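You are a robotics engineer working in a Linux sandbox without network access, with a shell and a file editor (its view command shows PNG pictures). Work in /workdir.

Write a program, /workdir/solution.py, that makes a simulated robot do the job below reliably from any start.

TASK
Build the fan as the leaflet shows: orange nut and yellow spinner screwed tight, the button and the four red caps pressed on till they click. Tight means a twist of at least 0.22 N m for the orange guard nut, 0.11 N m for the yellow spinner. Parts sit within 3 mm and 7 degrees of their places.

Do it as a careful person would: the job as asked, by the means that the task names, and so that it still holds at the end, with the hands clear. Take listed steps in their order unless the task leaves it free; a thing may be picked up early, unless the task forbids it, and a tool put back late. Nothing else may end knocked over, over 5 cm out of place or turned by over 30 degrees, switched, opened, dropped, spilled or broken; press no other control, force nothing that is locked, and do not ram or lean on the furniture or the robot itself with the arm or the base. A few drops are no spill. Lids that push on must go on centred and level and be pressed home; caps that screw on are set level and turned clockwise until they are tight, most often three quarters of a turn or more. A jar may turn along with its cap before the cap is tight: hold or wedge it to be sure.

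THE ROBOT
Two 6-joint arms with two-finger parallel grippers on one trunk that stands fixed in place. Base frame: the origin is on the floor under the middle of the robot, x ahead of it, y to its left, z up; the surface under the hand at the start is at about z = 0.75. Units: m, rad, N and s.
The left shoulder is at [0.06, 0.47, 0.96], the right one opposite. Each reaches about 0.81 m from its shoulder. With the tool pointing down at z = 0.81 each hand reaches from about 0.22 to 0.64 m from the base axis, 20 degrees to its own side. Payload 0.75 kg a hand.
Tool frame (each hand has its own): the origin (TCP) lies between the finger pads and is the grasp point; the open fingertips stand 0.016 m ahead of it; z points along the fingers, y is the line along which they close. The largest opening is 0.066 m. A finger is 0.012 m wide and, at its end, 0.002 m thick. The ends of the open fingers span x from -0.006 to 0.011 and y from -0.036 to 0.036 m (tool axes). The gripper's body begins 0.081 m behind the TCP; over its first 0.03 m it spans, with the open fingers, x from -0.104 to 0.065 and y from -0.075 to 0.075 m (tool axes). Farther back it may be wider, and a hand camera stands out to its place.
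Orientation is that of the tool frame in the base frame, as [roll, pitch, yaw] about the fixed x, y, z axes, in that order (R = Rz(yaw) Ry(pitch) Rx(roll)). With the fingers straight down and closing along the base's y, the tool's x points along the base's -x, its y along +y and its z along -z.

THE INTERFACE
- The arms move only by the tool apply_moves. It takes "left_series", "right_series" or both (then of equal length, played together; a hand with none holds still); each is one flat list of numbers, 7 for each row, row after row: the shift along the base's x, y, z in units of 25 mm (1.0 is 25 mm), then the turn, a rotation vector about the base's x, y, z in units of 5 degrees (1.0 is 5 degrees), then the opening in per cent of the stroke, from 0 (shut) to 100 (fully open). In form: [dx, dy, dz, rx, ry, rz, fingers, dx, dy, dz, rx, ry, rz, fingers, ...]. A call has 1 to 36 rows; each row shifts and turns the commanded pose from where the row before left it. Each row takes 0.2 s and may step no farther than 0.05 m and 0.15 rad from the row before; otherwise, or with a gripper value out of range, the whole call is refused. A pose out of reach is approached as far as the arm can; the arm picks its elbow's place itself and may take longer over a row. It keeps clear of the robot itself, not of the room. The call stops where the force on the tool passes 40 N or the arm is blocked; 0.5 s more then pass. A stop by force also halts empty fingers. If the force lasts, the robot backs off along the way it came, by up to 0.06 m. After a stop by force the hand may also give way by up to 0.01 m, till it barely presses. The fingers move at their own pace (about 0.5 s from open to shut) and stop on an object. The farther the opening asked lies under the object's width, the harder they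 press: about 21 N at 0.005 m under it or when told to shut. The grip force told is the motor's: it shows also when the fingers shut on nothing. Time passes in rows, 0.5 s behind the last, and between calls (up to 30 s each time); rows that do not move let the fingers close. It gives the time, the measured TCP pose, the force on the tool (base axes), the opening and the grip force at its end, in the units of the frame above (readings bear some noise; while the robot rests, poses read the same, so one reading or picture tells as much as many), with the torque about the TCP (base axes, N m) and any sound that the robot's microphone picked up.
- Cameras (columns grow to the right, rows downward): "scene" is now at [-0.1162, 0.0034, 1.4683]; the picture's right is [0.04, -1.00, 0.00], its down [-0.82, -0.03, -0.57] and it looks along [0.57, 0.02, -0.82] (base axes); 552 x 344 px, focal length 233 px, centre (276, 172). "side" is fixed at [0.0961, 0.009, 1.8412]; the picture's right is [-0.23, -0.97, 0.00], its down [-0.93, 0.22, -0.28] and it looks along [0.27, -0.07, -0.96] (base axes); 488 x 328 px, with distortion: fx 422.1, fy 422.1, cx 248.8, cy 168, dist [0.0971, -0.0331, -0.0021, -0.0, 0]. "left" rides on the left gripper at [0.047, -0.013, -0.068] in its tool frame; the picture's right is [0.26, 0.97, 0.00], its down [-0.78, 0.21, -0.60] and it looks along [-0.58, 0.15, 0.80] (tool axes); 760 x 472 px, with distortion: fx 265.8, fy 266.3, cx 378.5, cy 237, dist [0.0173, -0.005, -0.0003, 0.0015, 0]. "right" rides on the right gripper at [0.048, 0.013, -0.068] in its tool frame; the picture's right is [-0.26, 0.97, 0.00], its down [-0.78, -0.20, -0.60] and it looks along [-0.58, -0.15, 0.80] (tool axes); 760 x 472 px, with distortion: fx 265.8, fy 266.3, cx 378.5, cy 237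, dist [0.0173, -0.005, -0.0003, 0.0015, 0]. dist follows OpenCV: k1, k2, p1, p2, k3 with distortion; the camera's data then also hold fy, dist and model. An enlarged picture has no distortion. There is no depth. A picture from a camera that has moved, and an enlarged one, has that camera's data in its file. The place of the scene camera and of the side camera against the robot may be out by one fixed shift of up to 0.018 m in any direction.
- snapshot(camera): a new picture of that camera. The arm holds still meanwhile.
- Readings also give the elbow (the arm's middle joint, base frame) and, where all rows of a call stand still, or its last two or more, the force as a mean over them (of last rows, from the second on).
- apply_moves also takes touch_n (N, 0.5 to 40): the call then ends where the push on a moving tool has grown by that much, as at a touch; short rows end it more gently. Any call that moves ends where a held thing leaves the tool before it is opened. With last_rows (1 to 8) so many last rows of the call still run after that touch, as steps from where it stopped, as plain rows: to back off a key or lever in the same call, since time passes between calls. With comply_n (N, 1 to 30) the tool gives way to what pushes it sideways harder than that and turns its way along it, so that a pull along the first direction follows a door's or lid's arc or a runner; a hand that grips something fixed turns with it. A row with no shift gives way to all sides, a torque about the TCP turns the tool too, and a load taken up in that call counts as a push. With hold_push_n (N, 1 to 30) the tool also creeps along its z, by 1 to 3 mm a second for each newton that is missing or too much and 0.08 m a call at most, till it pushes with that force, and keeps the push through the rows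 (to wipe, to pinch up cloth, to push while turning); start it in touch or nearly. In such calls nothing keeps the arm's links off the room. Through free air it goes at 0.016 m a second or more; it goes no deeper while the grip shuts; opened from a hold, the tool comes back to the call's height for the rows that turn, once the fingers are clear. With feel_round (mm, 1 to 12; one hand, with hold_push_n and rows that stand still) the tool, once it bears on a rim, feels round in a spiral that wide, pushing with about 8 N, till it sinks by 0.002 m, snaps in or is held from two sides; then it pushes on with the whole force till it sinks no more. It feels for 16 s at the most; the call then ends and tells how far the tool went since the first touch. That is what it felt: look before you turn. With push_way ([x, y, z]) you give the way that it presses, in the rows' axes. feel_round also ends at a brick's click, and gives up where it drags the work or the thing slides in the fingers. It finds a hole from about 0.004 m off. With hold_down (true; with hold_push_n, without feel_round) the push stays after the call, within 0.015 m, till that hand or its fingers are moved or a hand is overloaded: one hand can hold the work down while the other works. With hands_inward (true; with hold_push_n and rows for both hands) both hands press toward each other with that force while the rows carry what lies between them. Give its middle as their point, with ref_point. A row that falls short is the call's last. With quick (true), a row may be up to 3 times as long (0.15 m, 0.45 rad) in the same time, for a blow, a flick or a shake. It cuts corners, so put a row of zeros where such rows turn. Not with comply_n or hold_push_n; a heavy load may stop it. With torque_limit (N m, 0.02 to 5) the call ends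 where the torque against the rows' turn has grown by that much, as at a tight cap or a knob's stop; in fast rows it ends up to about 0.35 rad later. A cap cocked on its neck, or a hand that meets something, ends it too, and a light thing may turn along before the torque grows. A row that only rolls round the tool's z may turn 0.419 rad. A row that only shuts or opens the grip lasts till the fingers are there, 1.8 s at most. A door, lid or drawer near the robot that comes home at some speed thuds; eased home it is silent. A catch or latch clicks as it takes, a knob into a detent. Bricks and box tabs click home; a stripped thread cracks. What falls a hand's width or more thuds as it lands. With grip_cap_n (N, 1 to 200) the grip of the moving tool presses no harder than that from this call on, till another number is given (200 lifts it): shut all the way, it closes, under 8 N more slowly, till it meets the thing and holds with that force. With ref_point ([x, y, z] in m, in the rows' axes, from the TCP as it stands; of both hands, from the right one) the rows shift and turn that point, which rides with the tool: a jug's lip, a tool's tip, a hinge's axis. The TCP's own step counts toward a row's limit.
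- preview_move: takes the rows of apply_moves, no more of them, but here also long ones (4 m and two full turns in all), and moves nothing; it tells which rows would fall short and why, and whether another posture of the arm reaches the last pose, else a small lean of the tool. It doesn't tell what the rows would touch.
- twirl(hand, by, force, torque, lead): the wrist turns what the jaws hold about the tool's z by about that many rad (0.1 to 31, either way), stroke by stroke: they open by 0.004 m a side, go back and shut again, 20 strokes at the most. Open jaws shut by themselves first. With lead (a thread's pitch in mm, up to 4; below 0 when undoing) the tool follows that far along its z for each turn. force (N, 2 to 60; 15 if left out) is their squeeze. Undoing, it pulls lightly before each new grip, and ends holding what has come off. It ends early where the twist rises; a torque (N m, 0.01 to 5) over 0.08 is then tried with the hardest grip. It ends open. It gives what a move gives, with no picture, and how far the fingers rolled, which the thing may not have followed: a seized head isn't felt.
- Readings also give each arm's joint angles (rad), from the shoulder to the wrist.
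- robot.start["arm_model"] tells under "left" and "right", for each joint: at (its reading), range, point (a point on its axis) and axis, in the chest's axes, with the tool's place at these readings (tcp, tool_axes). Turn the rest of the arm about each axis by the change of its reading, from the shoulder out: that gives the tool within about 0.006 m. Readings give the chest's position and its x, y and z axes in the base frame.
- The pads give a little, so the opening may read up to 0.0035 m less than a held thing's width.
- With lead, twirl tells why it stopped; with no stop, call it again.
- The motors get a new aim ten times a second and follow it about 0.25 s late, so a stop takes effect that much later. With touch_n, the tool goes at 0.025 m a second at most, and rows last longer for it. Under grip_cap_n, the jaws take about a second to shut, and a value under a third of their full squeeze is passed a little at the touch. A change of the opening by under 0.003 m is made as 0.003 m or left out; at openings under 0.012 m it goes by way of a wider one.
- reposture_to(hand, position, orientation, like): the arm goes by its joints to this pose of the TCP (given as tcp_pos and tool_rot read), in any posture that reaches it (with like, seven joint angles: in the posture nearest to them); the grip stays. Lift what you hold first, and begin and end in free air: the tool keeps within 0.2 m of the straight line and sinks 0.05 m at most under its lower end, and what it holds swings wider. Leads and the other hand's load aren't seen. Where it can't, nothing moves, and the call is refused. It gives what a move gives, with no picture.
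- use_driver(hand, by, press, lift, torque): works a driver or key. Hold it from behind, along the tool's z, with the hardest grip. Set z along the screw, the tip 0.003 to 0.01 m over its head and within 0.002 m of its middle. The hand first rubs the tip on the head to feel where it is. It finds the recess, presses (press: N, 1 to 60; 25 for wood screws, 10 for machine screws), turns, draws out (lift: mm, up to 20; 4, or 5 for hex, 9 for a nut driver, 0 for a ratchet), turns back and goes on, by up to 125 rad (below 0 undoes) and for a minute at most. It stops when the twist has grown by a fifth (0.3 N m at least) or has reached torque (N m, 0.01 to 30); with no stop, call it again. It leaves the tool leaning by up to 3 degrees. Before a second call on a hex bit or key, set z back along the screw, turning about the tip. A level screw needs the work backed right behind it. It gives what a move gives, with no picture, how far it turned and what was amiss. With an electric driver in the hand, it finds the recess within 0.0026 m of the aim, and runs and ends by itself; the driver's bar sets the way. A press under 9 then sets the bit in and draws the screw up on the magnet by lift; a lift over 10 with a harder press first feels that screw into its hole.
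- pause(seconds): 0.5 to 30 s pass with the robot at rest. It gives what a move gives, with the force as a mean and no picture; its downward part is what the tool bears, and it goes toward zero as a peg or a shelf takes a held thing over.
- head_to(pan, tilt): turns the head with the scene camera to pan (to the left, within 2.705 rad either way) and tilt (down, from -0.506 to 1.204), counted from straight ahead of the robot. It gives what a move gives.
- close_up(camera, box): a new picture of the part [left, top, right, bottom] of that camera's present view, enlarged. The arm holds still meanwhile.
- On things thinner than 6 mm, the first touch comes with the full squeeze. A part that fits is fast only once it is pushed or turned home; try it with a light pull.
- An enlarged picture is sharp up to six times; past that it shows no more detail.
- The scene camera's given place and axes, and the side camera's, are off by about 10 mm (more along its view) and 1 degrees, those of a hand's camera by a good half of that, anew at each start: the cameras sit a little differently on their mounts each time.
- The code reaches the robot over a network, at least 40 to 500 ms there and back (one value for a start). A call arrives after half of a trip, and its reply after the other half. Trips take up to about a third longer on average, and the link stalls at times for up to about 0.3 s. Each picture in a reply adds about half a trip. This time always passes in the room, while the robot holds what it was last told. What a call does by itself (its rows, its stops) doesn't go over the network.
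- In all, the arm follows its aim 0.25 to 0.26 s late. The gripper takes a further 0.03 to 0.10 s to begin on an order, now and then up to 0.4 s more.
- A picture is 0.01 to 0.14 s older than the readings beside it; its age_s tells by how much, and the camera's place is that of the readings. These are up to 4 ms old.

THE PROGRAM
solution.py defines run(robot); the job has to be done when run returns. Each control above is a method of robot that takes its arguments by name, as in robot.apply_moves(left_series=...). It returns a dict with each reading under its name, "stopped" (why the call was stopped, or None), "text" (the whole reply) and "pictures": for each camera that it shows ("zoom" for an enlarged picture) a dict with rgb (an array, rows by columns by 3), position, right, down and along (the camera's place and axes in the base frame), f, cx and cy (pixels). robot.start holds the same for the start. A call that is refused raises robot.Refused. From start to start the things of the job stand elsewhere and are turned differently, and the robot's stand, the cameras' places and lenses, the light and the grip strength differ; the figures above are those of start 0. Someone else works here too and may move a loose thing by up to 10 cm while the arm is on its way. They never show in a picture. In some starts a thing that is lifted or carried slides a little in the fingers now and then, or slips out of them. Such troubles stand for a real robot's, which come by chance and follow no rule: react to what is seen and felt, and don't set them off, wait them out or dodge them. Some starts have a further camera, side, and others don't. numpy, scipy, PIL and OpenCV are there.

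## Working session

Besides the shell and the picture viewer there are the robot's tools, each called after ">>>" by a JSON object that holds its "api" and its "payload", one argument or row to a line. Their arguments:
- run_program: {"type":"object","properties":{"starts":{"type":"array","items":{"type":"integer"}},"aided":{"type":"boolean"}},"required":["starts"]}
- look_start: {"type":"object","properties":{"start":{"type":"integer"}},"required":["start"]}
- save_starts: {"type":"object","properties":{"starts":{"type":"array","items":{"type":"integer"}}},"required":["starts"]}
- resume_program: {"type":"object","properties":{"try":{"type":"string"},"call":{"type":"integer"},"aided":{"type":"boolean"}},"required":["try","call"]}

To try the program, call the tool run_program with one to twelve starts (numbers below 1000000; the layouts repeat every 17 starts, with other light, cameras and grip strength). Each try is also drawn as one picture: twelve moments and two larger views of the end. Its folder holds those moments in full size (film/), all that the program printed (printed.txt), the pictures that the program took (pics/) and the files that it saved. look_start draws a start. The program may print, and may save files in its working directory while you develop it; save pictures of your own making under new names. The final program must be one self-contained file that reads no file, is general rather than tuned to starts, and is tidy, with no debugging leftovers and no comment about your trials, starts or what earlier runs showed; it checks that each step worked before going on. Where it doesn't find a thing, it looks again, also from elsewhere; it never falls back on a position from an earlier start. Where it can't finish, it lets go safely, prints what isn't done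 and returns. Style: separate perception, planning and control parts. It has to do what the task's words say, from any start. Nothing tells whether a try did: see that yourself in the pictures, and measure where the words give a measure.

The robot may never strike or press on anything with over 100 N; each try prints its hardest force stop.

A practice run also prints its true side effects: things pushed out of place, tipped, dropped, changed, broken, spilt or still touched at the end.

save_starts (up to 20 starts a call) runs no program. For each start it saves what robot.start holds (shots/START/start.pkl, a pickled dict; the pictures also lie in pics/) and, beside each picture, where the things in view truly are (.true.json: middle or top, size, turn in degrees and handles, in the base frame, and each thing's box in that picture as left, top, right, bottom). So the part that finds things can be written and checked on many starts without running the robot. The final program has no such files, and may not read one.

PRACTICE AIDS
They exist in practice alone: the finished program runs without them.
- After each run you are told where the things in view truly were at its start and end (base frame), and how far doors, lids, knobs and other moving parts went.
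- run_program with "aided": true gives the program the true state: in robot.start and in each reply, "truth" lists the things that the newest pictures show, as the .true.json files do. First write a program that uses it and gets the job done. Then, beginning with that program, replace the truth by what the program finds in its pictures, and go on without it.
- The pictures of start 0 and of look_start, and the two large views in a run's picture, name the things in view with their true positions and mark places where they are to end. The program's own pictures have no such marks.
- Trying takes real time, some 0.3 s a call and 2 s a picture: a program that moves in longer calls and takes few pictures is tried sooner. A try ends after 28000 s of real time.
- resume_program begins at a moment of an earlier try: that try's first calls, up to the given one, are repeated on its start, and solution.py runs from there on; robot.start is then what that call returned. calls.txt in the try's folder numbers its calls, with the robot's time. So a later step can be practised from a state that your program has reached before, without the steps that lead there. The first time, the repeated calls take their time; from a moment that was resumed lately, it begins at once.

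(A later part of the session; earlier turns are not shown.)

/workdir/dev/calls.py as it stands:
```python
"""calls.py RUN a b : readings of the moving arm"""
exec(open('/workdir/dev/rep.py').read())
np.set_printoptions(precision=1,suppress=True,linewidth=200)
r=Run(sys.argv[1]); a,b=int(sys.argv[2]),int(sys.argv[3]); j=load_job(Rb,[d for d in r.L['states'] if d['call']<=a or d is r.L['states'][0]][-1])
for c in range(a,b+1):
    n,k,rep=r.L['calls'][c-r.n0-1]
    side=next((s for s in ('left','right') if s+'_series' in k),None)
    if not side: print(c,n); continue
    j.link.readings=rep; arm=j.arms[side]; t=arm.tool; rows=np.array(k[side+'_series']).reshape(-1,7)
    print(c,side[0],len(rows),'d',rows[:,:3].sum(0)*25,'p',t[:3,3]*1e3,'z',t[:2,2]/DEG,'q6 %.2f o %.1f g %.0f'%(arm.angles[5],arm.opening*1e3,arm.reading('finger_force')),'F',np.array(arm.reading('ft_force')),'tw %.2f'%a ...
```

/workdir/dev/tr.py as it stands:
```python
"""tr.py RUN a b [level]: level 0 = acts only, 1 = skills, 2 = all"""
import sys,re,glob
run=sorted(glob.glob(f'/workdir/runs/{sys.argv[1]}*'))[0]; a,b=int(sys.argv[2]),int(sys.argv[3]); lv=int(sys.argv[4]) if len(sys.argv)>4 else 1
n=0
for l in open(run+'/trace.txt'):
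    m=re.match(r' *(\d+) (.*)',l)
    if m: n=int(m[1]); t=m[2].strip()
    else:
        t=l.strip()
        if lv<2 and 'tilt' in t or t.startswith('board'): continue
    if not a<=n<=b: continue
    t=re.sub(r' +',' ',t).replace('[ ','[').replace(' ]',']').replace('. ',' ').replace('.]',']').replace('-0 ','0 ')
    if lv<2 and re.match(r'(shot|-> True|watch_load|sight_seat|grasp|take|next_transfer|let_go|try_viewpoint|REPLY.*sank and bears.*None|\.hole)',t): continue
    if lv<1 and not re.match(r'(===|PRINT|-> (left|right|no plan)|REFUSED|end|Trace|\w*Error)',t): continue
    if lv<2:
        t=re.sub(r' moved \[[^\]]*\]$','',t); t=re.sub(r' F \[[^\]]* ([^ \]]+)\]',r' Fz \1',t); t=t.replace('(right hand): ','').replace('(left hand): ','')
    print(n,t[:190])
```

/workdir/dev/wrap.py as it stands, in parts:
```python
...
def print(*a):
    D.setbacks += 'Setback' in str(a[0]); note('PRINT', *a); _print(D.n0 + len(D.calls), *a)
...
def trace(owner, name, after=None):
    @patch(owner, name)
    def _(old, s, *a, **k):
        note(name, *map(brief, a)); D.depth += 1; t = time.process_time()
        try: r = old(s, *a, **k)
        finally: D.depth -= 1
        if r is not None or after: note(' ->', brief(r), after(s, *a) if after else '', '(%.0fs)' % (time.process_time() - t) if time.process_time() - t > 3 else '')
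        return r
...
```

```bash
cd /workdir; cat dev/tight.py; python dev/tr.py 072_start76 660 772 1 | cut -c1-200 | tail -50; python dev/calls.py 072_start76 735 768
```

```text
exec(open('/workdir/dev/rep.py').read())
for name in sys.argv[1:]:
    r=Run(name); C=r.L['calls']; out=name[-7:]; seq=[]; total=0; idles=[]
    def tw(rep,s):
        R=Rotation.from_euler('xyz',rep[s+'_tool_rot']).as_matrix(); return -R[:,2]@rep[s+'_torque']
    for i,(n,k,rep) in enumerate(C):
        s=next((s for s in ('left','right') if s+'_series' in k),None)
        if not s: continue
        rows=np.array(k[s+'_series']).reshape(-1,7); roll=-rows[:,5].sum()*5*DEG
        pure=np.abs(rows[:,:3]).max()==0 and abs(roll)>.02
        if pure and rows[0,6]==0:
            total+=roll
            if 'torque_limit' in k:
                if rep['stopped']: out+=' STOP@%d'%(i+1)
            else: seq.append(tw(rep,s))
        elif pure and abs(roll-.15)<.01: idles.append(tw(rep,s))
        elif not pure and np.abs(rows[:,:3]).max()>0 and seq and seq[-1]-np.median(idles)>.2:
            out+='\n   %d total %.1f idle %.2f last %s'%(i+1,total,np.median(idles),' '.join('%.0f'%(100*(x-np.median(idles))) for x in seq[-14:])); seq=[]; total=0; idles=[]
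    print(out)
667  0.63/245 spinner [469.2 -104.1 946.4] tilt 0.4 yaw 170.4 err [9.3 -0.1 -5.1] tilt 3
667  0.73/290 spinner [467.5 -100.9 944.7] tilt 17.4 yaw 169.3 err [9.2 0.5 -7.3] tilt 3
667  0.62/245 spinner [469.5 -104.2 946.5] tilt 0.9 yaw 170.5 err [9.4 -0.2 -5] tilt 3
667 -> held [-1.5 0.1 27.9] [20.3 -2.5 -53.5] o 25.3
667 ->
667  0.99/367 rear guard [469.8 -107.3 851.6] tilt 0.3 yaw 131.2 err [8.8 -0.2 -1] tilt 0 yaw -49.0
668 insert spinner [0 0 0]
676 creep left -3.4 miss [1.2 0.7 3.4] turn [-0.1 -0.1 0.1] Fz -2
678  0.71/271 spinner [467.6 -106.9 918] tilt 1.6 yaw 171.4 err [8.8 -0.1 -8.5] tilt 3
678  0.68/258 spinner [465.8 -104.2 918.2] tilt 15.1 yaw 172.2 err [8.5 0.7 -8.7] tilt 3
678  0.68/260 spinner [465.6 -104.3 918.4] tilt 15.5 yaw 170.8 err [8.5 0.6 -8.5] tilt 3
678  0.66/277 spinner [471.4 -107 912.5] tilt 14.8 yaw 172.6 err [10.7 2.1 -14.3] tilt 3
678 -> held [-3.2 0.5 30.8] [21.8 -2.2 -53] o 25.3
678 ->
678  0.92/247 rear guard [469.9 -107.2 851.4] tilt 0.2 yaw 131.2 err [8.9 -0.1 -1.2] tilt 0 yaw -49.0
684 creep left -1.2 miss [1.1 -0.7 1.2] turn [-1.6 -1 0.1] Fz 0.5
685 push 4.0 0.4 {'feel_round': 4.0} moved [-0.7 -1.2 -15.4 0.1 -1.1 -1.5] Fz 8.2 ['[-0.0018, -0.0005, -0.0016]']
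688  0.68/265 spinner [465.6 -104.9 901.1] tilt 13.1 yaw 170.4 err [8.1 0.3 -7.6] tilt 1
688  0.53/220 spinner [470.2 -107.7 903.5] tilt 6.6 yaw 166.8 err [10 -0.7 -5.1] tilt 1
688  0.66/257 spinner [464.6 -104.5 902.3] tilt 17.8 yaw 172.4 err [7.9 0.3 -6.7] tilt 1
688  0.66/211 spinner [470 -107.4 898.6] tilt 10.4 yaw 169.2 err [9.5 0.7 -10.1] tilt 1
688 -> held [-5 0.6 26.6] [32.4 -1.7 -47.2] o 25.5
688 ->
688  0.97/242 rear guard [468.6 -107.7 851.8] tilt 0.7 yaw 131.0 err [9.2 -0.7 -0.8] tilt 1 yaw -49.0
692 === act 21 cpu 136 wall 1432
692 height_on_seat spinner
694  0.86/377 rear guard [469.7 -107.4 851.6] tilt 0.7 yaw 130.9 err [8.9 -0.1 -1] tilt 0 yaw -49.0
694  0.86/321 spinner [470.4 -106.9 902.1] tilt 2.1 yaw 128.1 err [9.1 -0.1 -6.4] tilt 0
694 -> 0.0005
694 screw_on spinner
694 centre_over right spinner
697  0.98/305 rear guard [469.7 -107.5 851.4] tilt 0.1 yaw 131.1 err [8.7 -0.4 -1.2] tilt 0 yaw -49.0
704 creep left 0.1 miss [-0.7 0.2 -0.1] turn [-0.7 0.8 -0.1] Fz 2.1
705 -> [468.7 -107.7 923.4]
707 shut 24.3
712 shut 25.7
717 shut 25.7
722 shut 24.5
727 shut 25.8
732 shut 25.5
737 shut 25.5
742 shut 25.8
742 tighten right spinner 0.1150
769 === act 22 cpu 137 wall 1529
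769 height_on_seat spinner
771  0.96/330 rear guard [470.1 -107.8 851.4] tilt 0.2 yaw 130.5 err [9.2 -0.7 -1.2] tilt 0 yaw -49.0
771  0.84/253 spinner [470.5 -107.4 901.1] tilt 2.7 yaw 126.7 err [9.4 -0.9 -1.4] tilt 0
771 -> -0.0003
771 === act 23 cpu 138 wall 1531
771 -> right front guard [643.1 -345.4 756.2] tilt 4.2 yaw 18.0 err [6.3 -1 -0.9] tilt 4 yaw 18.0 tilt 15 cost 1.0 step 5
735 r 14 d [0. 0. 0.] p [ 470.2 -108.1  924.3] z [1.1 0.9] q6 -2.73 o 41.5 g 0 F [ 4.8  3.3 -0.6] tw -0.06   
736 r 1 d [0. 0. 0.] p [ 470.4 -106.7  924. ] z [1.2 1.2] q6 -2.60 o 41.5 g 0 F [6.6 5.8 0.8] tw 0.12   
737 r 2 d [0. 0. 0.] p [ 471.  -107.8  924.1] z [1.3 1. ] q6 -2.60 o 25.5 g 33 F [ 5.4  4.7 -0.4] tw 0.12   
738 r 13 d [0. 0. 0.] p [ 469.6 -108.1  924. ] z [1.2 0.8] q6 2.59 o 25.5 g 33 F [0.9 0.8 0.4] tw 0.13 {'torque_limit': 0.12}  
739 r 2 d [0. 0. 0.] p [ 470.3 -107.1  923.8] z [1.4 1. ] q6 2.60 o 40.5 g 0 F [4.7 3.6 0. ] tw 0.12   
740 r 14 d [0. 0. 0.] p [ 469.8 -107.5  924.8] z [1.2 1. ] q6 -2.72 o 40.5 g 0 F [3.6 3.2 0.2] tw -0.05   
741 r 1 d [0. 0. 0.] p [ 468.8 -108.1  924.2] z [1.  0.7] q6 -2.60 o 40.5 g 0 F [-5.9 -5.1 -3.1] tw 0.13   
742 r 2 d [0. 0. 0.] p [ 468.8 -108.3  924.2] z [1.  0.7] q6 -2.59 o 25.8 g 33 F [-1.6 -1.4  0.1] tw 0.11   
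743 r 1 d [0. 0. 0.] p [ 468.8 -108.3  924.2] z [0.9 0.7] q6 -2.57 o 25.8 g 33 F [ 0.  -1.   0.2] tw 0.12   
744 r 1 d [0. 0. 0.] p [ 468.7 -108.   924.2] z [1.  0.8] q6 -2.42 o 25.8 g 34 F [-0.1  0.1  0. ] tw 0.14   
745 r 1 d [0. 0. 0.] p [ 468.7 -107.8  924.2] z [1.  0.8] q6 -2.27 o 25.8 g 33 F [-0.6  0.6 -0.7] tw 0.15   
746 r 1 d [0. 0. 0.] p [ 468.8 -107.6  924.2] z [1.  0.8] q6 -2.12 o 25.8 g 33 F [5.7 5.2 1. ] tw 0.12   
747 r 1 d [0. 0. 0.] p [ 469.  -107.2  924.5] z [1.1 0.9] q6 -1.97 o 26.0 g 33 F [-0.2 -0.8 -0.6] tw 0.14   
748 r 1 d [0. 0. 0.] p [ 469.1 -107.1  924.4] z [1.2 1. ] q6 -1.82 o 26.0 g 33 F [5.3 5.2 0.6] tw 0.14   
749 r 1 d [0. 0. 0.] p [ 469.3 -107.   924.4] z [1.2 1. ] q6 -1.67 o 26.0 g 33 F [10.7  8.7  3.6] tw 0.13   
750 r 1 d [0. 0. 0.] p [ 469.3 -106.7  924.4] z [1.4 0.9] q6 -1.52 o 26.0 g 33 F [-1.4  0.  -0.1] tw 0.13   
751 r 1 d [0. 0. 0.] p [ 469.3 -106.5  924.1] z [1.4 1. ] q6 -1.37 o 26.0 g 32 F [5.7 5.3 0. ] tw 0.24   
752 r 1 d [0. 0. 0.] p [ 469.4 -106.5  924.2] z [1.5 0.9] q6 -1.34 o 26.0 g 33 F [6.3 5.3 0.1] tw 0.20   
753 r 1 d [0. 0. 0.] p [ 469.1 -106.4  924.3] z [1.4 0.9] q6 -1.31 o 25.8 g 33 F [-5.1 -6.3 -0.6] tw 0.24   
754 r 1 d [0. 0. 0.] p [ 469.2 -106.4  924.1] z [1.4 0.9] q6 -1.28 o 25.8 g 33 F [10.1  9.3  3.1] tw 0.27   
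755 r 1 d [0. 0. 0.] p [ 468.3 -106.6  924.6] z [1.2 0.8] q6 -1.25 o 25.8 g 33 F [6.1 4.7 1.6] tw 0.22   
756 r 1 d [0. 0. 0.] p [ 468.5 -106.6  924.6] z [1.2 0.9] q6 -1.22 o 25.8 g 33 F [4.3 3.9 0. ] tw 0.26   
757 r 1 d [0. 0. 0.] p [ 468.6 -106.6  924.6] z [1.3 0.9] q6 -1.19 o 25.8 g 33 F [4.6 3.1 1. ] tw 0.28   
758 r 1 d [0. 0. 0.] p [ 468.7 -106.5  924.6] z [1.3 0.9] q6 -1.16 o 25.8 g 33 F [ 5.4  4.3 -0.3] tw 0.28   
759 r 1 d [0. 0. 0.] p [ 469.1 -106.9  924.4] z [1.4 0.8] q6 -1.13 o 25.8 g 33 F [-1.3  0.5  0.5] tw 0.28   
760 r 1 d [0. 0. 0.] p [ 469.5 -106.8  924.3] z [1.5 0.9] q6 -1.10 o 25.8 g 33 F [10.7  9.1  1.6] tw 0.30   
761 r 1 d [0. 0. 0.] p [ 468.8 -106.9  924.6] z [1.3 0.8] q6 -1.07 o 25.7 g 33 F [5.6 3.8 0.8] tw 0.28   
762 r 1 d [0. 0. 0.] p [ 469.6 -106.7  924. ] z [1.5 1. ] q6 -1.04 o 25.7 g 33 F [10.5 10.1  2.2] tw 0.30   
763 r 1 d [0. 0. 0.] p [ 469.  -107.   924.3] z [1.4 0.8] q6 -1.01 o 25.7 g 33 F [-5.9 -4.6 -0.5] tw 0.31   
764 r 1 d [0. 0. 0.] p [ 469.2 -106.9  924.3] z [1.4 0.9] q6 -0.98 o 25.7 g 33 F [5.4 3.9 0. ] tw 0.32   
765 r 1 d [0. 0. 0.] p [ 469.3 -107.   924.3] z [1.4 0.8] q6 -0.95 o 25.7 g 33 F [-0.1  0.2 -0.9] tw 0.31   
766 r 1 d [-0.   0.8  0.7] p [ 470.1 -106.9  923.9] z [1.6 1. ] q6 -0.95 o 25.7 g 33 F [12.5 12.2  3.3] tw -0.13   
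767 r 2 d [0. 0. 0.] p [ 469.6 -107.3  924.1] z [1.5 0.9] q6 -0.95 o 40.6 g 0 F [-5.4 -5.5 -1.3] tw -0.00   
768 r 3 d [-1.1 -0.1 29.7] p [ 468.7 -108.5  945. ] z [1.6 0.8] q6 -0.95 o 40.6 g 0 F [ 0.6 -0.8 -4.4] tw -0.07   
```

```bash
cd /workdir; python dev/tr.py 072_start76 505 545 2 | cut -c1-200;  python dev/calls.py 072_start76 512 543
```

```text
505 creep left -4.1 miss [1.5 0.1 4.1] turn [0.2 -0.7 -0.4] F [-15 -5.5 2.8]
506 shut 25.7 moved [1.2 1.3 -0]
506 -> True
508 watch_load
510 shot 68 right 2
510  0.72/282 spinner [556.1 -236 795] tilt 3.6 yaw -14.9 err [8.4 -2.6 -4.5] tilt 1 moved [-0.7 0.7 -2.9 3.4 1.1 0.7]
510  0.72/285 spinner [556.1 -236.2 794.1] tilt 3.8 yaw -13.7 err [8.4 -2.8 -5.4] tilt 1 moved [-0.7 0.5 -3.7 3.8 0.9 1.8]
510  0.75/283 spinner [558.7 -239.6 797.5] tilt 18.3 yaw -16.7 err [9.5 -2.5 -2.6] tilt 1 moved [0.5 -0.4 -1.3 0.9 2 -2.9]
510  0.63/257 spinner [555.2 -235 790.7] tilt 25.6 yaw -12.4 err [9.3 -5.1 -9.8] tilt 1 moved [-0.1 -1 -7.3 5.7 1.2 0.2]
510 -> held [0.4 -0.2 22.1] [11.7 -1 -56.1] o 25.7
510 -> True
510 bring_home spinner
512 sight_seat spinner
512 watch_load
514 shot 69 right 2
514  0.80/318 spinner [468.2 -106.8 941.8] tilt 2.3 yaw -177.1 err [8.2 0.8 -5.7] tilt 4 moved [-0.1 0.3 -1.8 1.5 0.1 -0.5]
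514  0.80/317 spinner [468.3 -106.6 941.4] tilt 2.4 yaw -175.5 err [8.2 0.9 -6.1] tilt 4 moved [0 0.5 -2.2 1.5 -0.6 1.1]
514  0.76/293 spinner [464.9 -104.8 944.2] tilt 21.3 yaw -176.1 err [7.4 0.4 -4] tilt 4 moved [-0.6 -0.2 -0.4 1.1 0.1 -2.1]
514  0.80/320 spinner [468.5 -106.6 940.6] tilt 2.8 yaw -176.8 err [7.9 1.4 -7] tilt 4 moved [-2.8 3.2 -3.4 12.7 12.1 0.6]
514 -> held [-0.2 -0.4 23.8] [12.8 -0.1 -55.9] o 25.7
514 ->
514  0.94/257 rear guard [467.5 -106.1 851.6] tilt 0.4 yaw 133.1 err [8.6 -0.9 -1] tilt 0 yaw -47.0 moved [-1.4 1 -0.4 -0.3 0.2 -0.4]
515 insert spinner [0 0 0]
526 creep left 0.4 miss [-0.1 -1 -0.4] turn [-0.7 0.5 -0.1] F [8.2 8.4 2.7]
526 sight_seat spinner
526 watch_load
528 shot 70 right 2
528  0.75/308 spinner [467.1 -104.4 926] tilt 2.5 yaw -166.6 err [9.4 0.3 -4.5] tilt 2 moved [0 0 0.8 1.3 2.2 0.3]
528  0.80/356 spinner [467.3 -104 921.4] tilt 9.3 yaw -168.8 err [9 2.7 -9.2] tilt 2 moved [0.2 0.4 -3.8 -9.4 -1.8 -2]
528  0.64/254 spinner [463 -102.6 927.6] tilt 21.4 yaw -165.4 err [8.2 0.2 -3.6] tilt 2 moved [-0.2 -0.7 1.3 1 1.1 -0.8]
528  0.79/354 spinner [467.5 -104 922.6] tilt 6.8 yaw -167.4 err [9.2 2.2 -8] tilt 2 moved [-3.5 2.8 -3.1 3.8 15.5 -1.3]
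528 -> held [-1.1 -0.8 27.5] [6.4 -7.2 -56.5] o 25.7
528 ->
528  0.98/217 rear guard [467.7 -106.1 851.4] tilt 0.4 yaw 133.1 err [8.7 -0.9 -1.2] tilt 0 yaw -47.0 moved [0.1 0 -0.6 -0.4 0 -0.1]
539 creep left -1.7 miss [0.2 1.3 1.7] turn [-0.5 1 0.2] F [0.9 0.9 2.2]
540 push 4.0 0.4 {'feel_round': 4.0} moved [1.6 4.1 -12.9 0.1 -0.3 -0.5] F [3 4.5 10.7] ['[0.0008, 0.0016, -0.0024]']
541 sight_seat spinner
541 watch_load
543 shot 71 right 2
543  0.74/186 spinner [467.6 -102.2 897.4] tilt 3.2 yaw -167.6 err [7 5 -12.1] tilt 11 moved [-0.9 1.4 -2.7 -1 -1.8 0.1]
543  0.82/181 spinner [467.4 -101.6 894.8] tilt 8.8 yaw -163.7 err [6.2 6.5 -14.8] tilt 11 moved [-1 2.1 -5.2 -5.9 -5.4 3.7]
543  0.64/245 spinner [464.1 -103.7 905.6] tilt 25.7 yaw -166.6 err [7.5 0.3 -5] tilt 11 moved [0.7 -2.7 3.6 6.1 4.1 -4.7]
543  0.75/289 spinner [468.4 -104.2 899.6] tilt 7.6 yaw -170.2 err [7.6 3.9 -10] tilt 11 moved [-5.2 2.6 -0.6 4.7 13.4 -0.5]
543 -> held [-3.8 -1.3 32.6] [-1.3 -9 -56.6] o 25.7
543 ->
543  0.93/170 rear guard [467.8 -106 851.4] tilt 0.3 yaw 132.7 err [8.7 0.1 -1.2] tilt 0 yaw -47.0 moved [0.1 0.1 -0.6 -0.3 -0.1 -0.4]
543 -> False
543 PRINT Setback: the spinner has tipped in the fingers.
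543 recover
512 r 19 d [-44.   50.5  13.5] p [ 464.9 -105.2  964.7] z [ 9.4 -6.2] q6 -1.60 o 25.7 g 33 F [14.1 12.8  3. ] tw -0.12   
513 snapshot
514 close_up
515 r 4 d [-1.2  2.3  8.7] p [ 462.1 -104.5  968.9] z [10.3 -7.4] q6 -1.77 o 25.7 g 33 F [-0.3  0.1 -6.4] tw -0.11   
516 r 2 d [  0.9   0.9 -12.7] p [ 464.5 -101.6  961.9] z [11.  -6.5] q6 -1.77 o 25.7 g 33 F [12.3 13.9  2.4] tw 0.10   
517 r 1 d [-0.8 -1.1 -4. ] p [ 463.7 -102.2  957.7] z [10.9 -6.7] q6 -1.76 o 25.7 g 33 F [12.2 13.3  2.5] tw 0.14   
518 r 1 d [-0.3 -0.8 -4. ] p [ 462.6 -103.2  952.5] z [10.8 -6.8] q6 -1.76 o 25.7 g 33 F [13.1 13.6  1.9] tw 0.13   
519 r 1 d [ 0.3 -0.1 -2.8] p [ 462.3 -103.4  950.4] z [10.9 -6.7] q6 -1.76 o 25.7 g 33 F [13.  13.5  1.7] tw 0.12   
520 r 1 d [ 0.5  0.  -1.5] p [ 462.3 -103.3  950. ] z [10.9 -6.6] q6 -1.75 o 25.7 g 33 F [12.1 12.3  1.5] tw 0.12   
521 r 1 d [ 0.5 -0.1 -1.3] p [ 462.3 -103.3  949.2] z [10.9 -6.6] q6 -1.75 o 25.7 g 33 F [7.7 7.9 0.7] tw 0.09   
522 r 1 d [ 0.5 -0.1 -1.2] p [ 462.3 -103.4  949.3] z [10.9 -6.7] q6 -1.75 o 25.7 g 33 F [5.7 7.4 0.5] tw 0.11   
523 r 1 d [ 0.5 -0.  -1.2] p [ 462.5 -103.   949.4] z [11.  -6.5] q6 -1.75 o 25.7 g 32 F [7.6 9.  1.4] tw 0.08   
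524 r 1 d [ 0.3 -0.3 -1.2] p [ 462.7 -102.9  949.4] z [11.1 -6.5] q6 -1.75 o 25.7 g 33 F [5.7 6.1 1.8] tw 0.07   
525 r 1 d [ 0.2 -0.4 -1.2] p [ 463.1 -102.7  949.4] z [11.2 -6.4] q6 -1.75 o 25.7 g 33 F [6.2 6.8 2.6] tw 0.13   
526 r 1 d [-0.  -0.5 -1.2] p [ 463.1 -102.6  948.3] z [11.2 -6.3] q6 -1.75 o 25.7 g 33 F [8.2 8.4 2.7] tw 0.11   
527 snapshot
528 close_up
529 r 8 d [-0.3 -5.5 13.6] p [ 463.  -109.1  956.4] z [9.4 2.8] q6 -1.82 o 25.7 g 33 F [11.7 11.5  1.6] tw -0.09   
530 r 1 d [ 0.4  0.4 -4. ] p [ 463.1 -109.3  953.9] z [9.5 2.9] q6 -1.82 o 25.7 g 33 F [10.6 10.1  1.7] tw -0.05   
531 r 1 d [ 0.3  0.5 -4. ] p [ 463.2 -108.7  951.9] z [9.6 3.1] q6 -1.83 o 25.7 g 33 F [9.  9.2 1.4] tw -0.10   
532 r 1 d [ 0.2 -0.  -4. ] p [ 463.4 -108.4  949.3] z [9.7 3.3] q6 -1.83 o 25.7 g 33 F [7.2 8.8 2.6] tw -0.07   
533 r 1 d [ 0.2  0.1 -4. ] p [ 463.6 -108.3  949.3] z [9.7 3.3] q6 -1.83 o 25.7 g 33 F [1.9 2.2 1.1] tw -0.05   
534 r 1 d [-0.4 -0.4 -4. ] p [ 463.4 -109.4  946.2] z [9.8 3.1] q6 -1.83 o 25.7 g 33 F [5.1 4.7 2.2] tw 0.01   
535 r 1 d [ 0.   0.5 -2.9] p [ 464.  -108.9  945.2] z [10.   3.2] q6 -1.83 o 25.7 g 32 F [3.  2.9 2.5] tw 0.05   
536 r 1 d [-0.4  0.2 -2.2] p [ 464.  -108.9  944.4] z [10.   3.3] q6 -1.83 o 25.7 g 33 F [4.1 2.9 2.5] tw 0.06   
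537 r 1 d [-0.4  0.2 -1.7] p [ 464.1 -110.4  940.5] z [10.2  3. ] q6 -1.82 o 25.7 g 33 F [3.5 4.  3.3] tw 0.07   
538 r 1 d [-0.4  1.2  0. ] p [ 463.9 -110.6  940.1] z [10.1  2.9] q6 -1.82 o 25.7 g 33 F [-0.9 -1.4  1.4] tw 0.13   
539 r 1 d [-0.7  0.9  0. ] p [ 463.2 -109.7  939.8] z [10.2  2.9] q6 -1.82 o 25.7 g 33 F [0.9 0.9 2.2] tw 0.10   
540 r 2 d [0. 0. 0.] p [ 464.8 -105.6  926.9] z [10.5  2.9] q6 -1.80 o 25.7 g 34 F [ 3.   4.5 10.7] tw -0.08 {'hold_push_n': 4.0, 'feel_round': 4.0}  
541 reposture_to
542 snapshot
543 close_up
```

```bash
cd /workdir; cat dev/view.py dev/rep.py; python dev/view.py 072_start76:510 072_start76:514 072_start76:528 072_start76:543
```

```text
"""view.py RUN:call[:view[:a|b]] ... ; a = state after"""
exec(open('/workdir/dev/rep.py').read()); ims=[]
for a in sys.argv[1:]:
    a=a.split(':'); r=Run(a[0]); j,shot=r.shot(int(a[1])); w=j if a[-1]=='b' else r.after(int(a[1])); parts=list(w.world.parts)
    if j.load: parts=[p for p in parts if length((p.place-j.load.part.place)[:3,3])>.01]+[j.load.part]
    ims.append(overlay(shot,parts,int(a[2]) if len(a)>2 else -1))
montage(ims,2 if len(ims)>1 else 1)
"""Replays shots of a run offline."""
exec(open('/workdir/dev/off.py').read())
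_w=open('/workdir/dev/wrap.py').read()
exec(_w[_w.index('KINDS ='):_w.index('RESUME =')]); exec(_w[_w.index('def load_world'):_w.index('def dump_lens')]); exec(_w[_w.index('def load_job'):_w.index('def patch')])
class Rb: start={}
class Run:
    def __init__(s,name):
        s.dir=sorted(glob.glob(f'/workdir/runs/{name}*'))[0]; s.L=pickle.load(open(s.dir+'/log.pkl','rb'))
        s.files=[f for f in sorted(glob.glob(s.dir+'/pics/*.png'),key=lambda f:(int(os.path.basename(f).split('_')[0]),f)) if not os.path.basename(f).startswith('000_')]
        s.n0=s.L.get('n0',0)
        if s.n0: s.files=s.files[len(s.files)-sum(len(r['pictures']) if 'pictures' in r else 0 for n,k,r in s.L['calls']):] if 0 else [f for f in s.files if os.path.basename(f).split('_')[0]!=os.path.basename(s.files[0]).split('_')[0]]
    def index(s,call): return min(range(len(s.L['shots'])),key=lambda i:abs(s.L['shots'][i]['state']['call']-call))
    def pic(s,k):
        f=s.files[k]; d=json.load(open(f[:-4]+'.json')); d['rgb']=cv2.imread(f)[:,:,::-1]; return d
    def shot(s,call):
        d=s.L['shots'][s.index(call)]; j=load_job(Rb,d['state']); lens=j.scene if d['camera']=='scene' else j.arms[d['camera']].lens
        return j,lens.shot([View(s.pic(d['first']+k),lens.gains) for k in range(d['count'])],d['opening'])
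    def after(s,call):
        c=s.L['shots'][s.index(call)]['state']['call']
        return load_job(Rb,min([d for d in s.L['states']+[x['state'] for x in s.L['shots']] if d['call']>=c and d is not s.L['shots'][s.index(call)]['state']],key=lambda d:d['call']))
    def truth(s,call):
        for n,k,r in s.L['calls'][:call-s.n0][::-1]:
            if n=='snapshot' and r.get('truth'): return r['truth']
def overlay(shot,parts,v=-1,scale=1,others=()):
    view=shot.views[v]; items=[]
    for p in parts:
        pl=inverse(shot.camera)@p.place; o=outline_of(view,p.kind.mesh,pl,shot.bodies([q for q in [*parts,*others] if q is not p]))
        if len(o.edges)<3: continue
        pts,px,n=o.locate(p.kind.mesh,pl); span=int(np.clip(.6*MM*view.f/np.median(pts[:,2]),2,70)); off,clear=find_edges(o,px,n,span)
        good=(clear>.3)&(np.abs(off)<3*np.hypot(.35,.07*MM*view.f/pts[:,2])); items+=[(px[good],(0,255,0)),(px[~good],(255,0,255))]
    return draw(view,items,scale)
```

View /workdir/tmp/m.png

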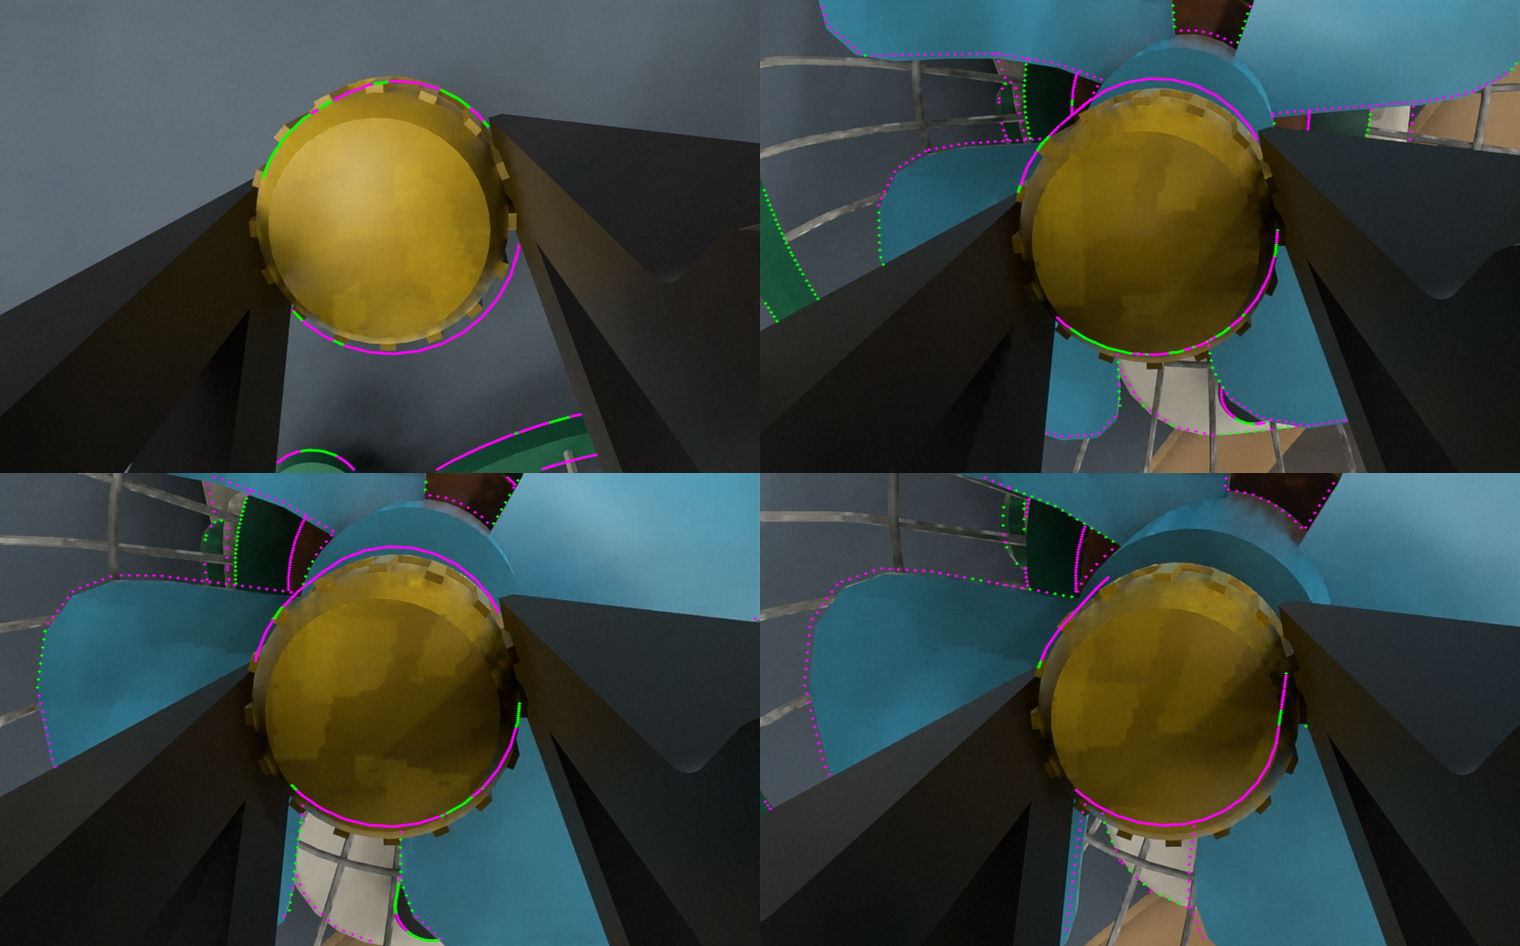

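```bash
cd /workdir; cat > dev/heldstat.py <<'E'
"""heldstat.py GLOB... : errors of the held poses of small parts, by lean"""
import re,sys,glob,collections,numpy as np
S=collections.defaultdict(list)
for g in sys.argv[1:]:
  for f in sorted(glob.glob(f'/workdir/runs/{g}/trace.txt')):
    lean=None; fits=None; base=None; n=0
    for l in open(f):
        m=re.match(r' *\d+ take (\w+) (.*?) \[.* err \[ *(\S+) +(\S+) +([^\] ]+) *\] tilt \S+ .*tilt (\S+) cost',l)
        if m: lean=int(m[6]); kind=m[2]; n=0; base=float(m[5])
        if l.split()[1:2]==['watch_load']: fits=[]
        m=re.match(r' *\d+ +\. (\S+)/\d+ (.*?) \[.*?\] tilt (\S+) yaw \S+ err \[ *(\S+) +(\S+) +([^\] ]+) *\] tilt (\S+)',l)
        if m and fits is not None: fits.append((float(m[1]),float(m[3]),float(m[6]),float(m[7])))
        if '->  held' in l and fits:
            best=None
            for ft,h in zip(fits,(0,.03,.1,.1)):
                if best is None or ft[0]>best[0]+h: best=ft
            n+=1
            if n==3 and kind in ('spinner','cap','button','nut'): S[kind,lean].append((best[0],best[1]-best[3],best[2]-base,f.split('/')[-2]))
            fits=None
for k in sorted(S):
    v=np.array([x[:3] for x in S[k]]); print(k,len(v),'share %.2f  dtilt rms %.1f  dz mean %.1f sd %.1f'%(v[:,0].mean(),np.sqrt((v[:,1]**2).mean()),v[:,2].mean(),v[:,2].std()),[(x[3],round(x[1]),round(x[2])) for x in S[k] if abs(x[1])>4.5 or abs(x[2])>4][:5])
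E
python dev/heldstat.py '06[3589]_*' '072_*'; sed -n 135,236p src/e_vision.py
```

```text
('button', -22) 5 share 0.93  dtilt rms 0.9  dz mean 1.8 sd 0.3 []
('button', -15) 4 share 0.96  dtilt rms 0.7  dz mean 1.1 sd 1.2 []
('button', -8) 26 share 0.95  dtilt rms 1.1  dz mean 1.1 sd 0.8 []
('button', 15) 6 share 1.00  dtilt rms 0.6  dz mean 0.7 sd 0.3 []
('button', 22) 17 share 0.97  dtilt rms 0.4  dz mean -0.1 sd 1.8 [('063_start35', -1, 6)]
('button', 28) 1 share 0.99  dtilt rms 0.2  dz mean 0.4 sd 0.0 []
('cap', -33) 1 share 0.90  dtilt rms 0.1  dz mean 2.3 sd 0.0 []
('cap', -28) 8 share 0.96  dtilt rms 2.2  dz mean 1.4 sd 0.7 []
('cap', -22) 24 share 0.86  dtilt rms 2.3  dz mean -1.4 sd 1.8 [('063_start25', -6, -2), ('065_start37', 0, -4), ('068_start54', 6, 1), ('068_start58', -1, -4), ('072_start78', -3, -4)]
('cap', -15) 34 share 0.83  dtilt rms 2.0  dz mean -0.6 sd 1.3 [('065_start39', 8, -1), ('068_start51', -5, -2)]
('cap', -8) 49 share 0.90  dtilt rms 0.8  dz mean -0.8 sd 1.9 [('063_start32', 0, -7), ('068_start49', 1, -8), ('069_start66', 0, -6)]
('cap', 0) 50 share 0.96  dtilt rms 0.9  dz mean -0.4 sd 1.1 [('068_start50', 4, -4)]
('cap', 8) 15 share 0.98  dtilt rms 0.9  dz mean -0.2 sd 0.9 []
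('cap', 15) 8 share 0.99  dtilt rms 0.5  dz mean -0.4 sd 0.7 []
('cap', 22) 6 share 0.98  dtilt rms 0.6  dz mean -1.2 sd 0.8 []
('cap', 28) 17 share 0.97  dtilt rms 0.8  dz mean -1.0 sd 1.2 []
('cap', 33) 3 share 0.95  dtilt rms 0.9  dz mean 0.2 sd 0.8 []
('cap', 38) 2 share 0.98  dtilt rms 0.8  dz mean -1.5 sd 0.3 []
('cap', 42) 1 share 0.97  dtilt rms 0.5  dz mean 0.7 sd 0.0 []
('nut', -28) 5 share 0.80  dtilt rms 0.5  dz mean -1.5 sd 0.5 []
('nut', -22) 12 share 0.69  dtilt rms 0.6  dz mean -1.5 sd 1.2 []
('nut', -15) 3 share 0.69  dtilt rms 0.4  dz mean -0.1 sd 0.1 []
('nut', -8) 4 share 0.92  dtilt rms 0.6  dz mean 0.4 sd 1.1 []
('nut', 0) 8 share 0.94  dtilt rms 0.7  dz mean -0.6 sd 0.5 []
('nut', 8) 3 share 0.86  dtilt rms 0.5  dz mean -1.1 sd 1.7 []
('nut', 15) 8 share 0.88  dtilt rms 0.6  dz mean -0.4 sd 0.7 []
('nut', 22) 14 share 0.89  dtilt rms 0.5  dz mean 0.3 sd 0.5 []
('spinner', -28) 1 share 0.79  dtilt rms 2.3  dz mean -11.4 sd 0.0 [('069_start64', 2, -11)]
('spinner', -22) 4 share 0.76  dtilt rms 1.7  dz mean -5.8 sd 1.2 [('063_start31', -2, -6), ('069_start61', 0, -6), ('072_start76', -1, -7)]
('spinner', -15) 5 share 0.74  dtilt rms 6.9  dz mean -4.8 sd 2.6 [('069_start59', 5, -4), ('072_start76', 7, -8), ('072_start76', -12, -8)]
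('spinner', -8) 8 share 0.81  dtilt rms 3.9  dz mean -1.6 sd 1.0 [('063_start28', -10, -3)]
('spinner', 0) 20 share 0.87  dtilt rms 1.1  dz mean 1.1 sd 0.9 []
('spinner', 8) 3 share 0.94  dtilt rms 1.5  dz mean 0.6 sd 0.6 []
('spinner', 15) 3 share 0.95  dtilt rms 0.9  dz mean -0.3 sd 0.5 []
('spinner', 22) 2 share 0.96  dtilt rms 0.4  dz mean 1.5 sd 0.2 []
('spinner', 28) 9 share 0.98  dtilt rms 0.7  dz mean 2.8 sd 3.1 [('063_start35', 0, 7), ('068_start52', 0, 7), ('069_start69', 2, 7)]
('spinner', 33) 2 share 0.99  dtilt rms 1.1  dz mean 0.0 sd 0.0 []
('spinner', 38) 2 share 0.96  dtilt rms 0.6  dz mean -1.4 sd 0.5 []
    points, pixels, normals = outline.locate(mesh, place)
    probes = np.vstack([pixels - 0.3 * normals, pixels + gap * normals])
    depth, paint = (a.reshape(2, -1) for a in first_hits(view.rays(probes), [(mesh, place), *others]))
    outline.outer = paint[1]
    clear = (depth[1] > points[:, 2] - 2 * MM) & (paint[0] == inner)
    clear &= ~(np.isin(inner, (STEEL, CREAM)) & np.isin(paint[1], (STEEL, CREAM)) | (inner == STEEL) & (paint[1] == BACKDROP))
    return outline.only(clear & (paint[1] != inner) & (paint[1] < FINGER) & view.inside(pixels, 3))


def find_edges(outline, pixels, normals, reach):
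    """Searches across an outline; gives each edge's offset in pixels and how clear it is."""
    steps = np.arange(-reach - 5, reach + 6)
    line = pixels[:, None] + steps[None, :, None] * normals[:, None]
    side = (normals[:, ::-1] * [1, -1])[:, None]
    rgb = sum(outline.view.colours(line + k * side) for k in (-1.2, 0, 1.2)) / 3
    belongs = np.zeros(rgb.shape[:2])
    for inner, outer in set(zip(outline.inner, outline.outer)):
        rows = (outline.inner == inner) & (outline.outer == outer)
        if inner in (DARK, FINGER) and outer in (BACKDROP, CREAM):
            belongs[rows] = -np.log(rgb[rows].max(-1) + 10) / 0.5
        elif inner in (CREAM, STEEL) and outer != BACKDROP:
            belongs[rows] = 1 - likeness(rgb[rows], outer)
        else:
            belongs[rows] = likeness(rgb[rows], inner)
    mean = (belongs[:, :-1] + belongs[:, 1:]) / 2
    fall = np.minimum(mean[:, 2:-7] - mean[:, 7:-2], 1) * outline.view.inside(line[:, 5:-5], 3)
    change = np.linalg.norm(rgb[:, 2:] - rgb[:, :-2], axis=2)
    near = steps[5:-5] / (reach + 1)
    best = np.argmax(fall * (1 - 0.5 * near ** 2) * np.sqrt(change[:, 4:-4]), 1)
    rows = np.arange(len(best))[:, None]
    window = best[:, None] + 5 + np.arange(-3, 4)
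    contrast = rgb[rows[:, 0], window[:, -1]] - rgb[rows[:, 0], window[:, 0]]
    slope = np.einsum("nkc,nc->nk", rgb[rows, window + 1] - rgb[rows, window - 1], unit(contrast))
    slope = np.maximum(slope - 0.3 * slope.max(1, keepdims=True), 0) + 1e-6
    offset = np.sum(slope * steps[window], 1) / slope.sum(1)
    return offset, np.clip((fall[rows[:, 0], best] - 0.2) / 0.4, 0, 1)


@dataclass
class Fit:
    """A shape's pose, and how well the pictures bear it out."""
    place: np.ndarray
    cover: np.ndarray       # the covariance of a step that nudges the pose
    share: float            # the share of the expected outline that was found in place
    count: int              # the number of outline points found in place

    def moved(self, frame):
        """The same fit in another frame, given the pose of its present frame in that one."""
        turn = np.kron(np.eye(2), frame[:3, :3])
        return Fit(frame @ self.place, turn @ self.cover @ turn.T, self.share, self.count)


def spread(shift, turn, axes=np.eye(3)):
    """A pose covariance from the standard deviations along and about axes, one for each or one for all."""
    roots = np.kron(np.eye(2), axes) * np.r_[np.ones(3) * shift, np.ones(3) * turn]
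    return roots @ roots.T


def edge_terms(outline, mesh, place, targets):
    """How far an outline lies from its edges, the slope of that, and its noise, all in pixels."""
    points, pixels, normals = outline.locate(mesh, place)
    scale = outline.view.f / points[:, 2]
    way = np.c_[normals, -np.sum(normals * points[:, :2], 1) / points[:, 2]] * scale[:, None]
    slope = np.c_[way, np.cross(points - place[:3, 3], way)]
    roughness = np.where(np.isin(outline.inner, RIBBED), 0.2 * MM, 0.07 * MM)
    return np.sum((targets - pixels) * normals, 1), slope, np.hypot(0.35, roughness * scale)


def fit_shape(views, mesh, guess, cover, others=(), reach=4 * MM, start=None):
    """Fits a shape to the edges in views taken from one place; the guess and its covariance are the prior.

    A seventh unknown lets all edges lie a little outside or inside the outline, so that size says little of range.
    """
    prior, place = np.eye(7), guess if start is None else start
    prior[:6, :6] = np.linalg.inv(cover)
    normal, swell, share, count = prior, 0.0, 0.0, 0
    reaches = [reach, reach] + [reach / 2 ** k for k in range(1, 6) if reach / 2 ** k > 0.6 * MM] + [0.6 * MM] * 2
    for reach in reaches:
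        found = []
        for view in views:
            outline = outline_of(view, mesh, place, others)
            if len(outline.edges) > 5:
                points, pixels, normals = outline.locate(mesh, place)
                span = int(np.clip(reach * view.f / np.median(points[:, 2]), 2, 70))
                offset, clear = find_edges(outline, pixels, normals, span)
                found.append((outline, pixels + offset[:, None] * normals, clear, np.full(len(clear), span)))
        if not found:
            return Fit(place, cover, 0.0, 0)
        clear, spans = (np.concatenate([f[k] for f in found]) for k in (2, 3))
        for narrowing in (1.0, 0.6, 0.35, 0.2, 0.2):
            terms = [edge_terms(outline, mesh, place, targets) for outline, targets, _, _ in found]
            miss, slope, noise = (np.concatenate(t) for t in zip(*terms))
            miss, slope = miss - swell * noise, np.c_[slope, noise]
            width = np.maximum(1.5 * noise, spans * narrowing * 0.5)
            weight = clear / (1 + (miss / width) ** 2) ** 2 / noise ** 2 * min(1, 120 / len(miss))
            normal = slope.T @ (slope * weight[:, None]) + prior
            step = np.linalg.solve(normal, slope.T @ (weight * miss) + prior @ np.r_[difference(guess, place), -swell])
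            place, swell = nudged(place, step[:6]), swell + step[6]
        good = (clear > 0.3) & (np.abs(miss) < 3 * noise)
        share, count = float(good.mean()), int(good.sum())
    return Fit(place, np.linalg.inv(normal)[:6, :6], share, count)
```

```bash
cd /workdir; python dev/tr.py 072_start82 497 523 2 | cut -c1-200 | head -50;  python dev/tr.py 072_start82 598 629 2 | cut -c1-200
```

```text
497 shot 59 left 2
497  0.96/323 rear guard [372.2 90.2 849.6] tilt 0.6 yaw 119.6 err [2.1 -3.1 -3] tilt 0 yaw 119.0 moved [-0.9 0.5 -2.4 0.6 -0.1 0.1]
497  0.85/243 spinner [372.1 89.2 899.1] tilt 2.0 yaw 122.8 err [1.8 -3.9 -3.4] tilt 0 moved [0 -0.4 -6.4 -0.3 -1.9 0.8]
497 -> -0.0004
497 === act 13 cpu 135 wall 1237
497 next_transfer
497 -> right front guard [536.5 -270.3 753.7] tilt 4.3 yaw 28.6 err [3.4 -0.2 -2.4] tilt 4 yaw -152.0 tilt 28 cost 2.0 step 5
497 take right front guard [536.5 -270.3 753.7] tilt 4.3 yaw 28.6 err [3.4 -0.2 -2.4] tilt 4 yaw -152.0 tilt 28 cost 2.0 step 5
497 grasp right front guard [536.5 -270.3 753.7] tilt 4.3 yaw 28.6 err [3.4 -0.2 -2.4] tilt 4 yaw -152.0 tilt 28 cost 2.0 step 5
500 shot 60 right 1
500  0.54/205 front guard [536.1 -269.6 754.1] tilt 4.6 yaw 28.9 err [3.2 0.4 -2] tilt 4 yaw -152.0 moved [8.7 -7.4 -2.9 4 2.2 0.3]
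500  0.54/204 front guard [536.1 -269.6 754.1] tilt 4.6 yaw 28.9 err [3.2 0.4 -2] tilt 4 yaw -152.0 moved [-0.4 0.6 0.4 0 0.4 0.3]
506 creep left -0.4 miss [-0.2 0.4 0.2] turn [-0.4 0.1 -0.2] F [-7.3 -2.8 1.7]
507 shut 38.3 moved [0.8 -0.2 -0.2]
507 -> True
509 watch_load
510 shot 61 right 1
510  0.16/53 front guard [535.8 -271 792.7] tilt 4.7 yaw 27.8 err [0.2 3.2 30.6] tilt 3 yaw -156.0 moved [-0.5 0.5 -5.7 -0.1 0.7 -0.9]
510  0.65/234 front guard [538.3 -272.6 787.2] tilt 1.6 yaw 26.3 err [1.2 2.6 25.1] tilt 3 yaw -156.0 moved [2.1 -1.1 -11.3 -2.3 -2.4 -2.5]
510  0.65/235 front guard [538.4 -272.6 787.1] tilt 1.6 yaw 26.3 err [1.2 2.6 25.1] tilt 3 yaw -156.0 moved [2.1 -1.1 -5.3 -2.3 -2.4 -2.5]
510  0.65/235 front guard [538.4 -272.6 787.1] tilt 1.6 yaw 26.3 err [1.2 2.6 25.1] tilt 3 yaw -156.0 moved [2.1 -1.1 0.7 -2.3 -2.4 -2.5]
510 -> held [30.7 -0.3 68.7] [-23.7 0.9 -52.1] o 39.6
510 -> True
510 bring_home front guard
510 PRINT Setback: the front guard cannot be brought to its seat as it lies in the hand.
510 recover
511 REPLY 1 (right hand): the held thing left the tool; None
511 === act 14 cpu 136 wall 1249
511 put_back
511 set_down [552 -288.2 757] [-1.5 2.6 64.2]
513 watch_load
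514 push 2 7.2 {} moved [1 1.2 -26.9 -0.1 -0.3 0.5] F [1 0.4 5.8] []
514 let_go right 0.0660
518 PRINT Setback: the front guard has slipped out of the fingers.
518 recover
518 === act 15 cpu 136 wall 1259
518 survey
523 shot 62 scene 4
523  1.00/69 cap [300.8 -150.5 757] tilt 0.5 yaw 0.0 err [1.8 -1.6 0] tilt 0 moved [0 0.4 -0.1 0.3 0.1 0]
523  1.00/41 cap [331.2 -264.2 757] tilt 0.5 yaw -0.0 err [2.2 -1.3 -0] tilt 0 moved [-0.1 0.4 -0.2 0.3 0 -0]
523  1.00/63 cap [513.2 -111.1 757.3] tilt 0.2 yaw 0.0 err [1.2 -0.2 0.3] tilt 0 moved [0 0.3 0 0.1 0 0]
523  1.00/65 cap [478.4 -120.4 757.2] tilt 0.3 yaw -0.0 err [1.4 -0.4 0.2] tilt 0 moved [0 0.3 -0.1 0.2 0 -0]
523  0.83/729 rear guard [370.8 91.3 852.3] tilt 0.2 yaw 119.5 err [0.8 -1.8 -0.3] tilt 0 yaw 119.0 moved [-1.4 1.2 0.3 0.2 0 -0.1]
523  0.56/334 front guard [540.1 -282.3 754.8] tilt 3.9 yaw 23.7 err [2.8 -0.1 -1.3] tilt 4 yaw -157.0 moved [2.6 0.2 -2.2 3.7 1.3 2.5]
523  0.11/73 rear guard [538.4 -283.6 757.2] tilt 12.4 yaw 23.3 err [162.9 -374.6 -96] tilt 0 yaw 119.0 moved [-1.7 -1.3 0.2 -4.1 -11.7 -1.1]
523 ->
523 foot [370.8 91.7 757.3] tilt 0.2 yaw 119.5 err [0.4 -2.1 0.4] tilt 0
523 button [321.3 179.2 779.3] tilt 0.4 yaw 119.9 err [1.3 -0.8 -0.2] tilt 0
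523 rear guard [370.8 91.3 852.3] tilt 0.2 yaw 119.5 err [0.8 -1.8 -0.3] tilt 0 yaw 119.0
523 nut [370 91 852.8] tilt 1.6 yaw 120.1 err [0.1 -2.2 -2.2] tilt 0
599 shut 14.5 moved [0.9 -0.9 0.8]
599 -> True
601 watch_load
603 shot 70 left 2
603  1.00/305 cap [303.4 -147.5 794.9] tilt 3.1 yaw -2.4 err [3.1 -1.9 -6.1] tilt 3 moved [1.2 -1.5 -0.9 2 -1.3 -2.1]
603 -> held [11.9 0.3 24.6] [-28.3 -1.7 -49.8] o 14.5
603 -> True
603 bring_home cap
605 sight_seat cap
605 watch_load
607 shot 71 left 2
607  0.97/204 cap [274.4 118 940.7] tilt 1.1 yaw 40.3 err [0.6 -5.1 -2.3] tilt 1 moved [0.2 0.1 -0.3 0.7 0.8 -0.8]
607 -> held [11.8 0.5 25] [-29.1 -2.3 -49.3] o 14.5
607 ->
607  0.59/165 group [371.4 89 849.5] tilt 0.3 yaw 121.2 moved [0.3 -1.8 -2.5 0.1 -0.3 0.3]
608 insert cap [0 0 0]
616 creep left -2.3 miss [-0.4 -1 2.3] turn [0 0.6 -0.2] F [1.2 -0.9 1]
616 sight_seat cap
616 watch_load
618 shot 72 left 2
618  1.00/239 cap [275 113.8 913.4] tilt 3.6 yaw 42.4 err [0.5 -4 -2.6] tilt 2 moved [-0.1 -0.1 0.3 -1.4 -2.4 0.9]
618 -> held [11.7 0.3 24.7] [-26.8 -1.6 -50.6] o 14.5
618 ->
618  0.52/132 group [372.8 88.2 849.2] tilt 0.7 yaw 121.1 moved [1.3 -0.8 -2.8 -0.1 -0.7 -0.1]
624 creep left 0.6 miss [-0.6 -0.2 -0.6] turn [0.1 0.1 -0] F [-0.2 -1 4.3]
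625 push 10 0.4 {'feel_round': 4.0} moved [4.3 4.3 -3.4 -2.2 -1.4 0.2] F [-0.3 0.3 11.3] ['[0.003, 0.0051, -0.0033]']
626 sight_seat cap
626 watch_load
628 shot 73 left 2
628  0.89/201 cap [277.8 120.3 897.8] tilt 16.5 yaw 43.8 err [1.3 -4.1 -1.6] tilt 18 moved [-3.5 0.7 0.8 4 18.1 0.8]
628 -> held [14.4 -0.1 22.2] [-41.5 -0.2 -39.5] o 14.5
628 ->
628  0.73/131 group [370.6 87.2 849.5] tilt 0.7 yaw 121.4 moved [-2.2 -0.9 -2.5 0.5 -0.4 0.4]
628  0.56/108 group [370.6 87.2 849.5] tilt 0.6 yaw 118.7 moved [0 0 0 0 0 1.7]
628 -> False
628 PRINT Setback: the cap has tipped in the fingers.
628 recover
```

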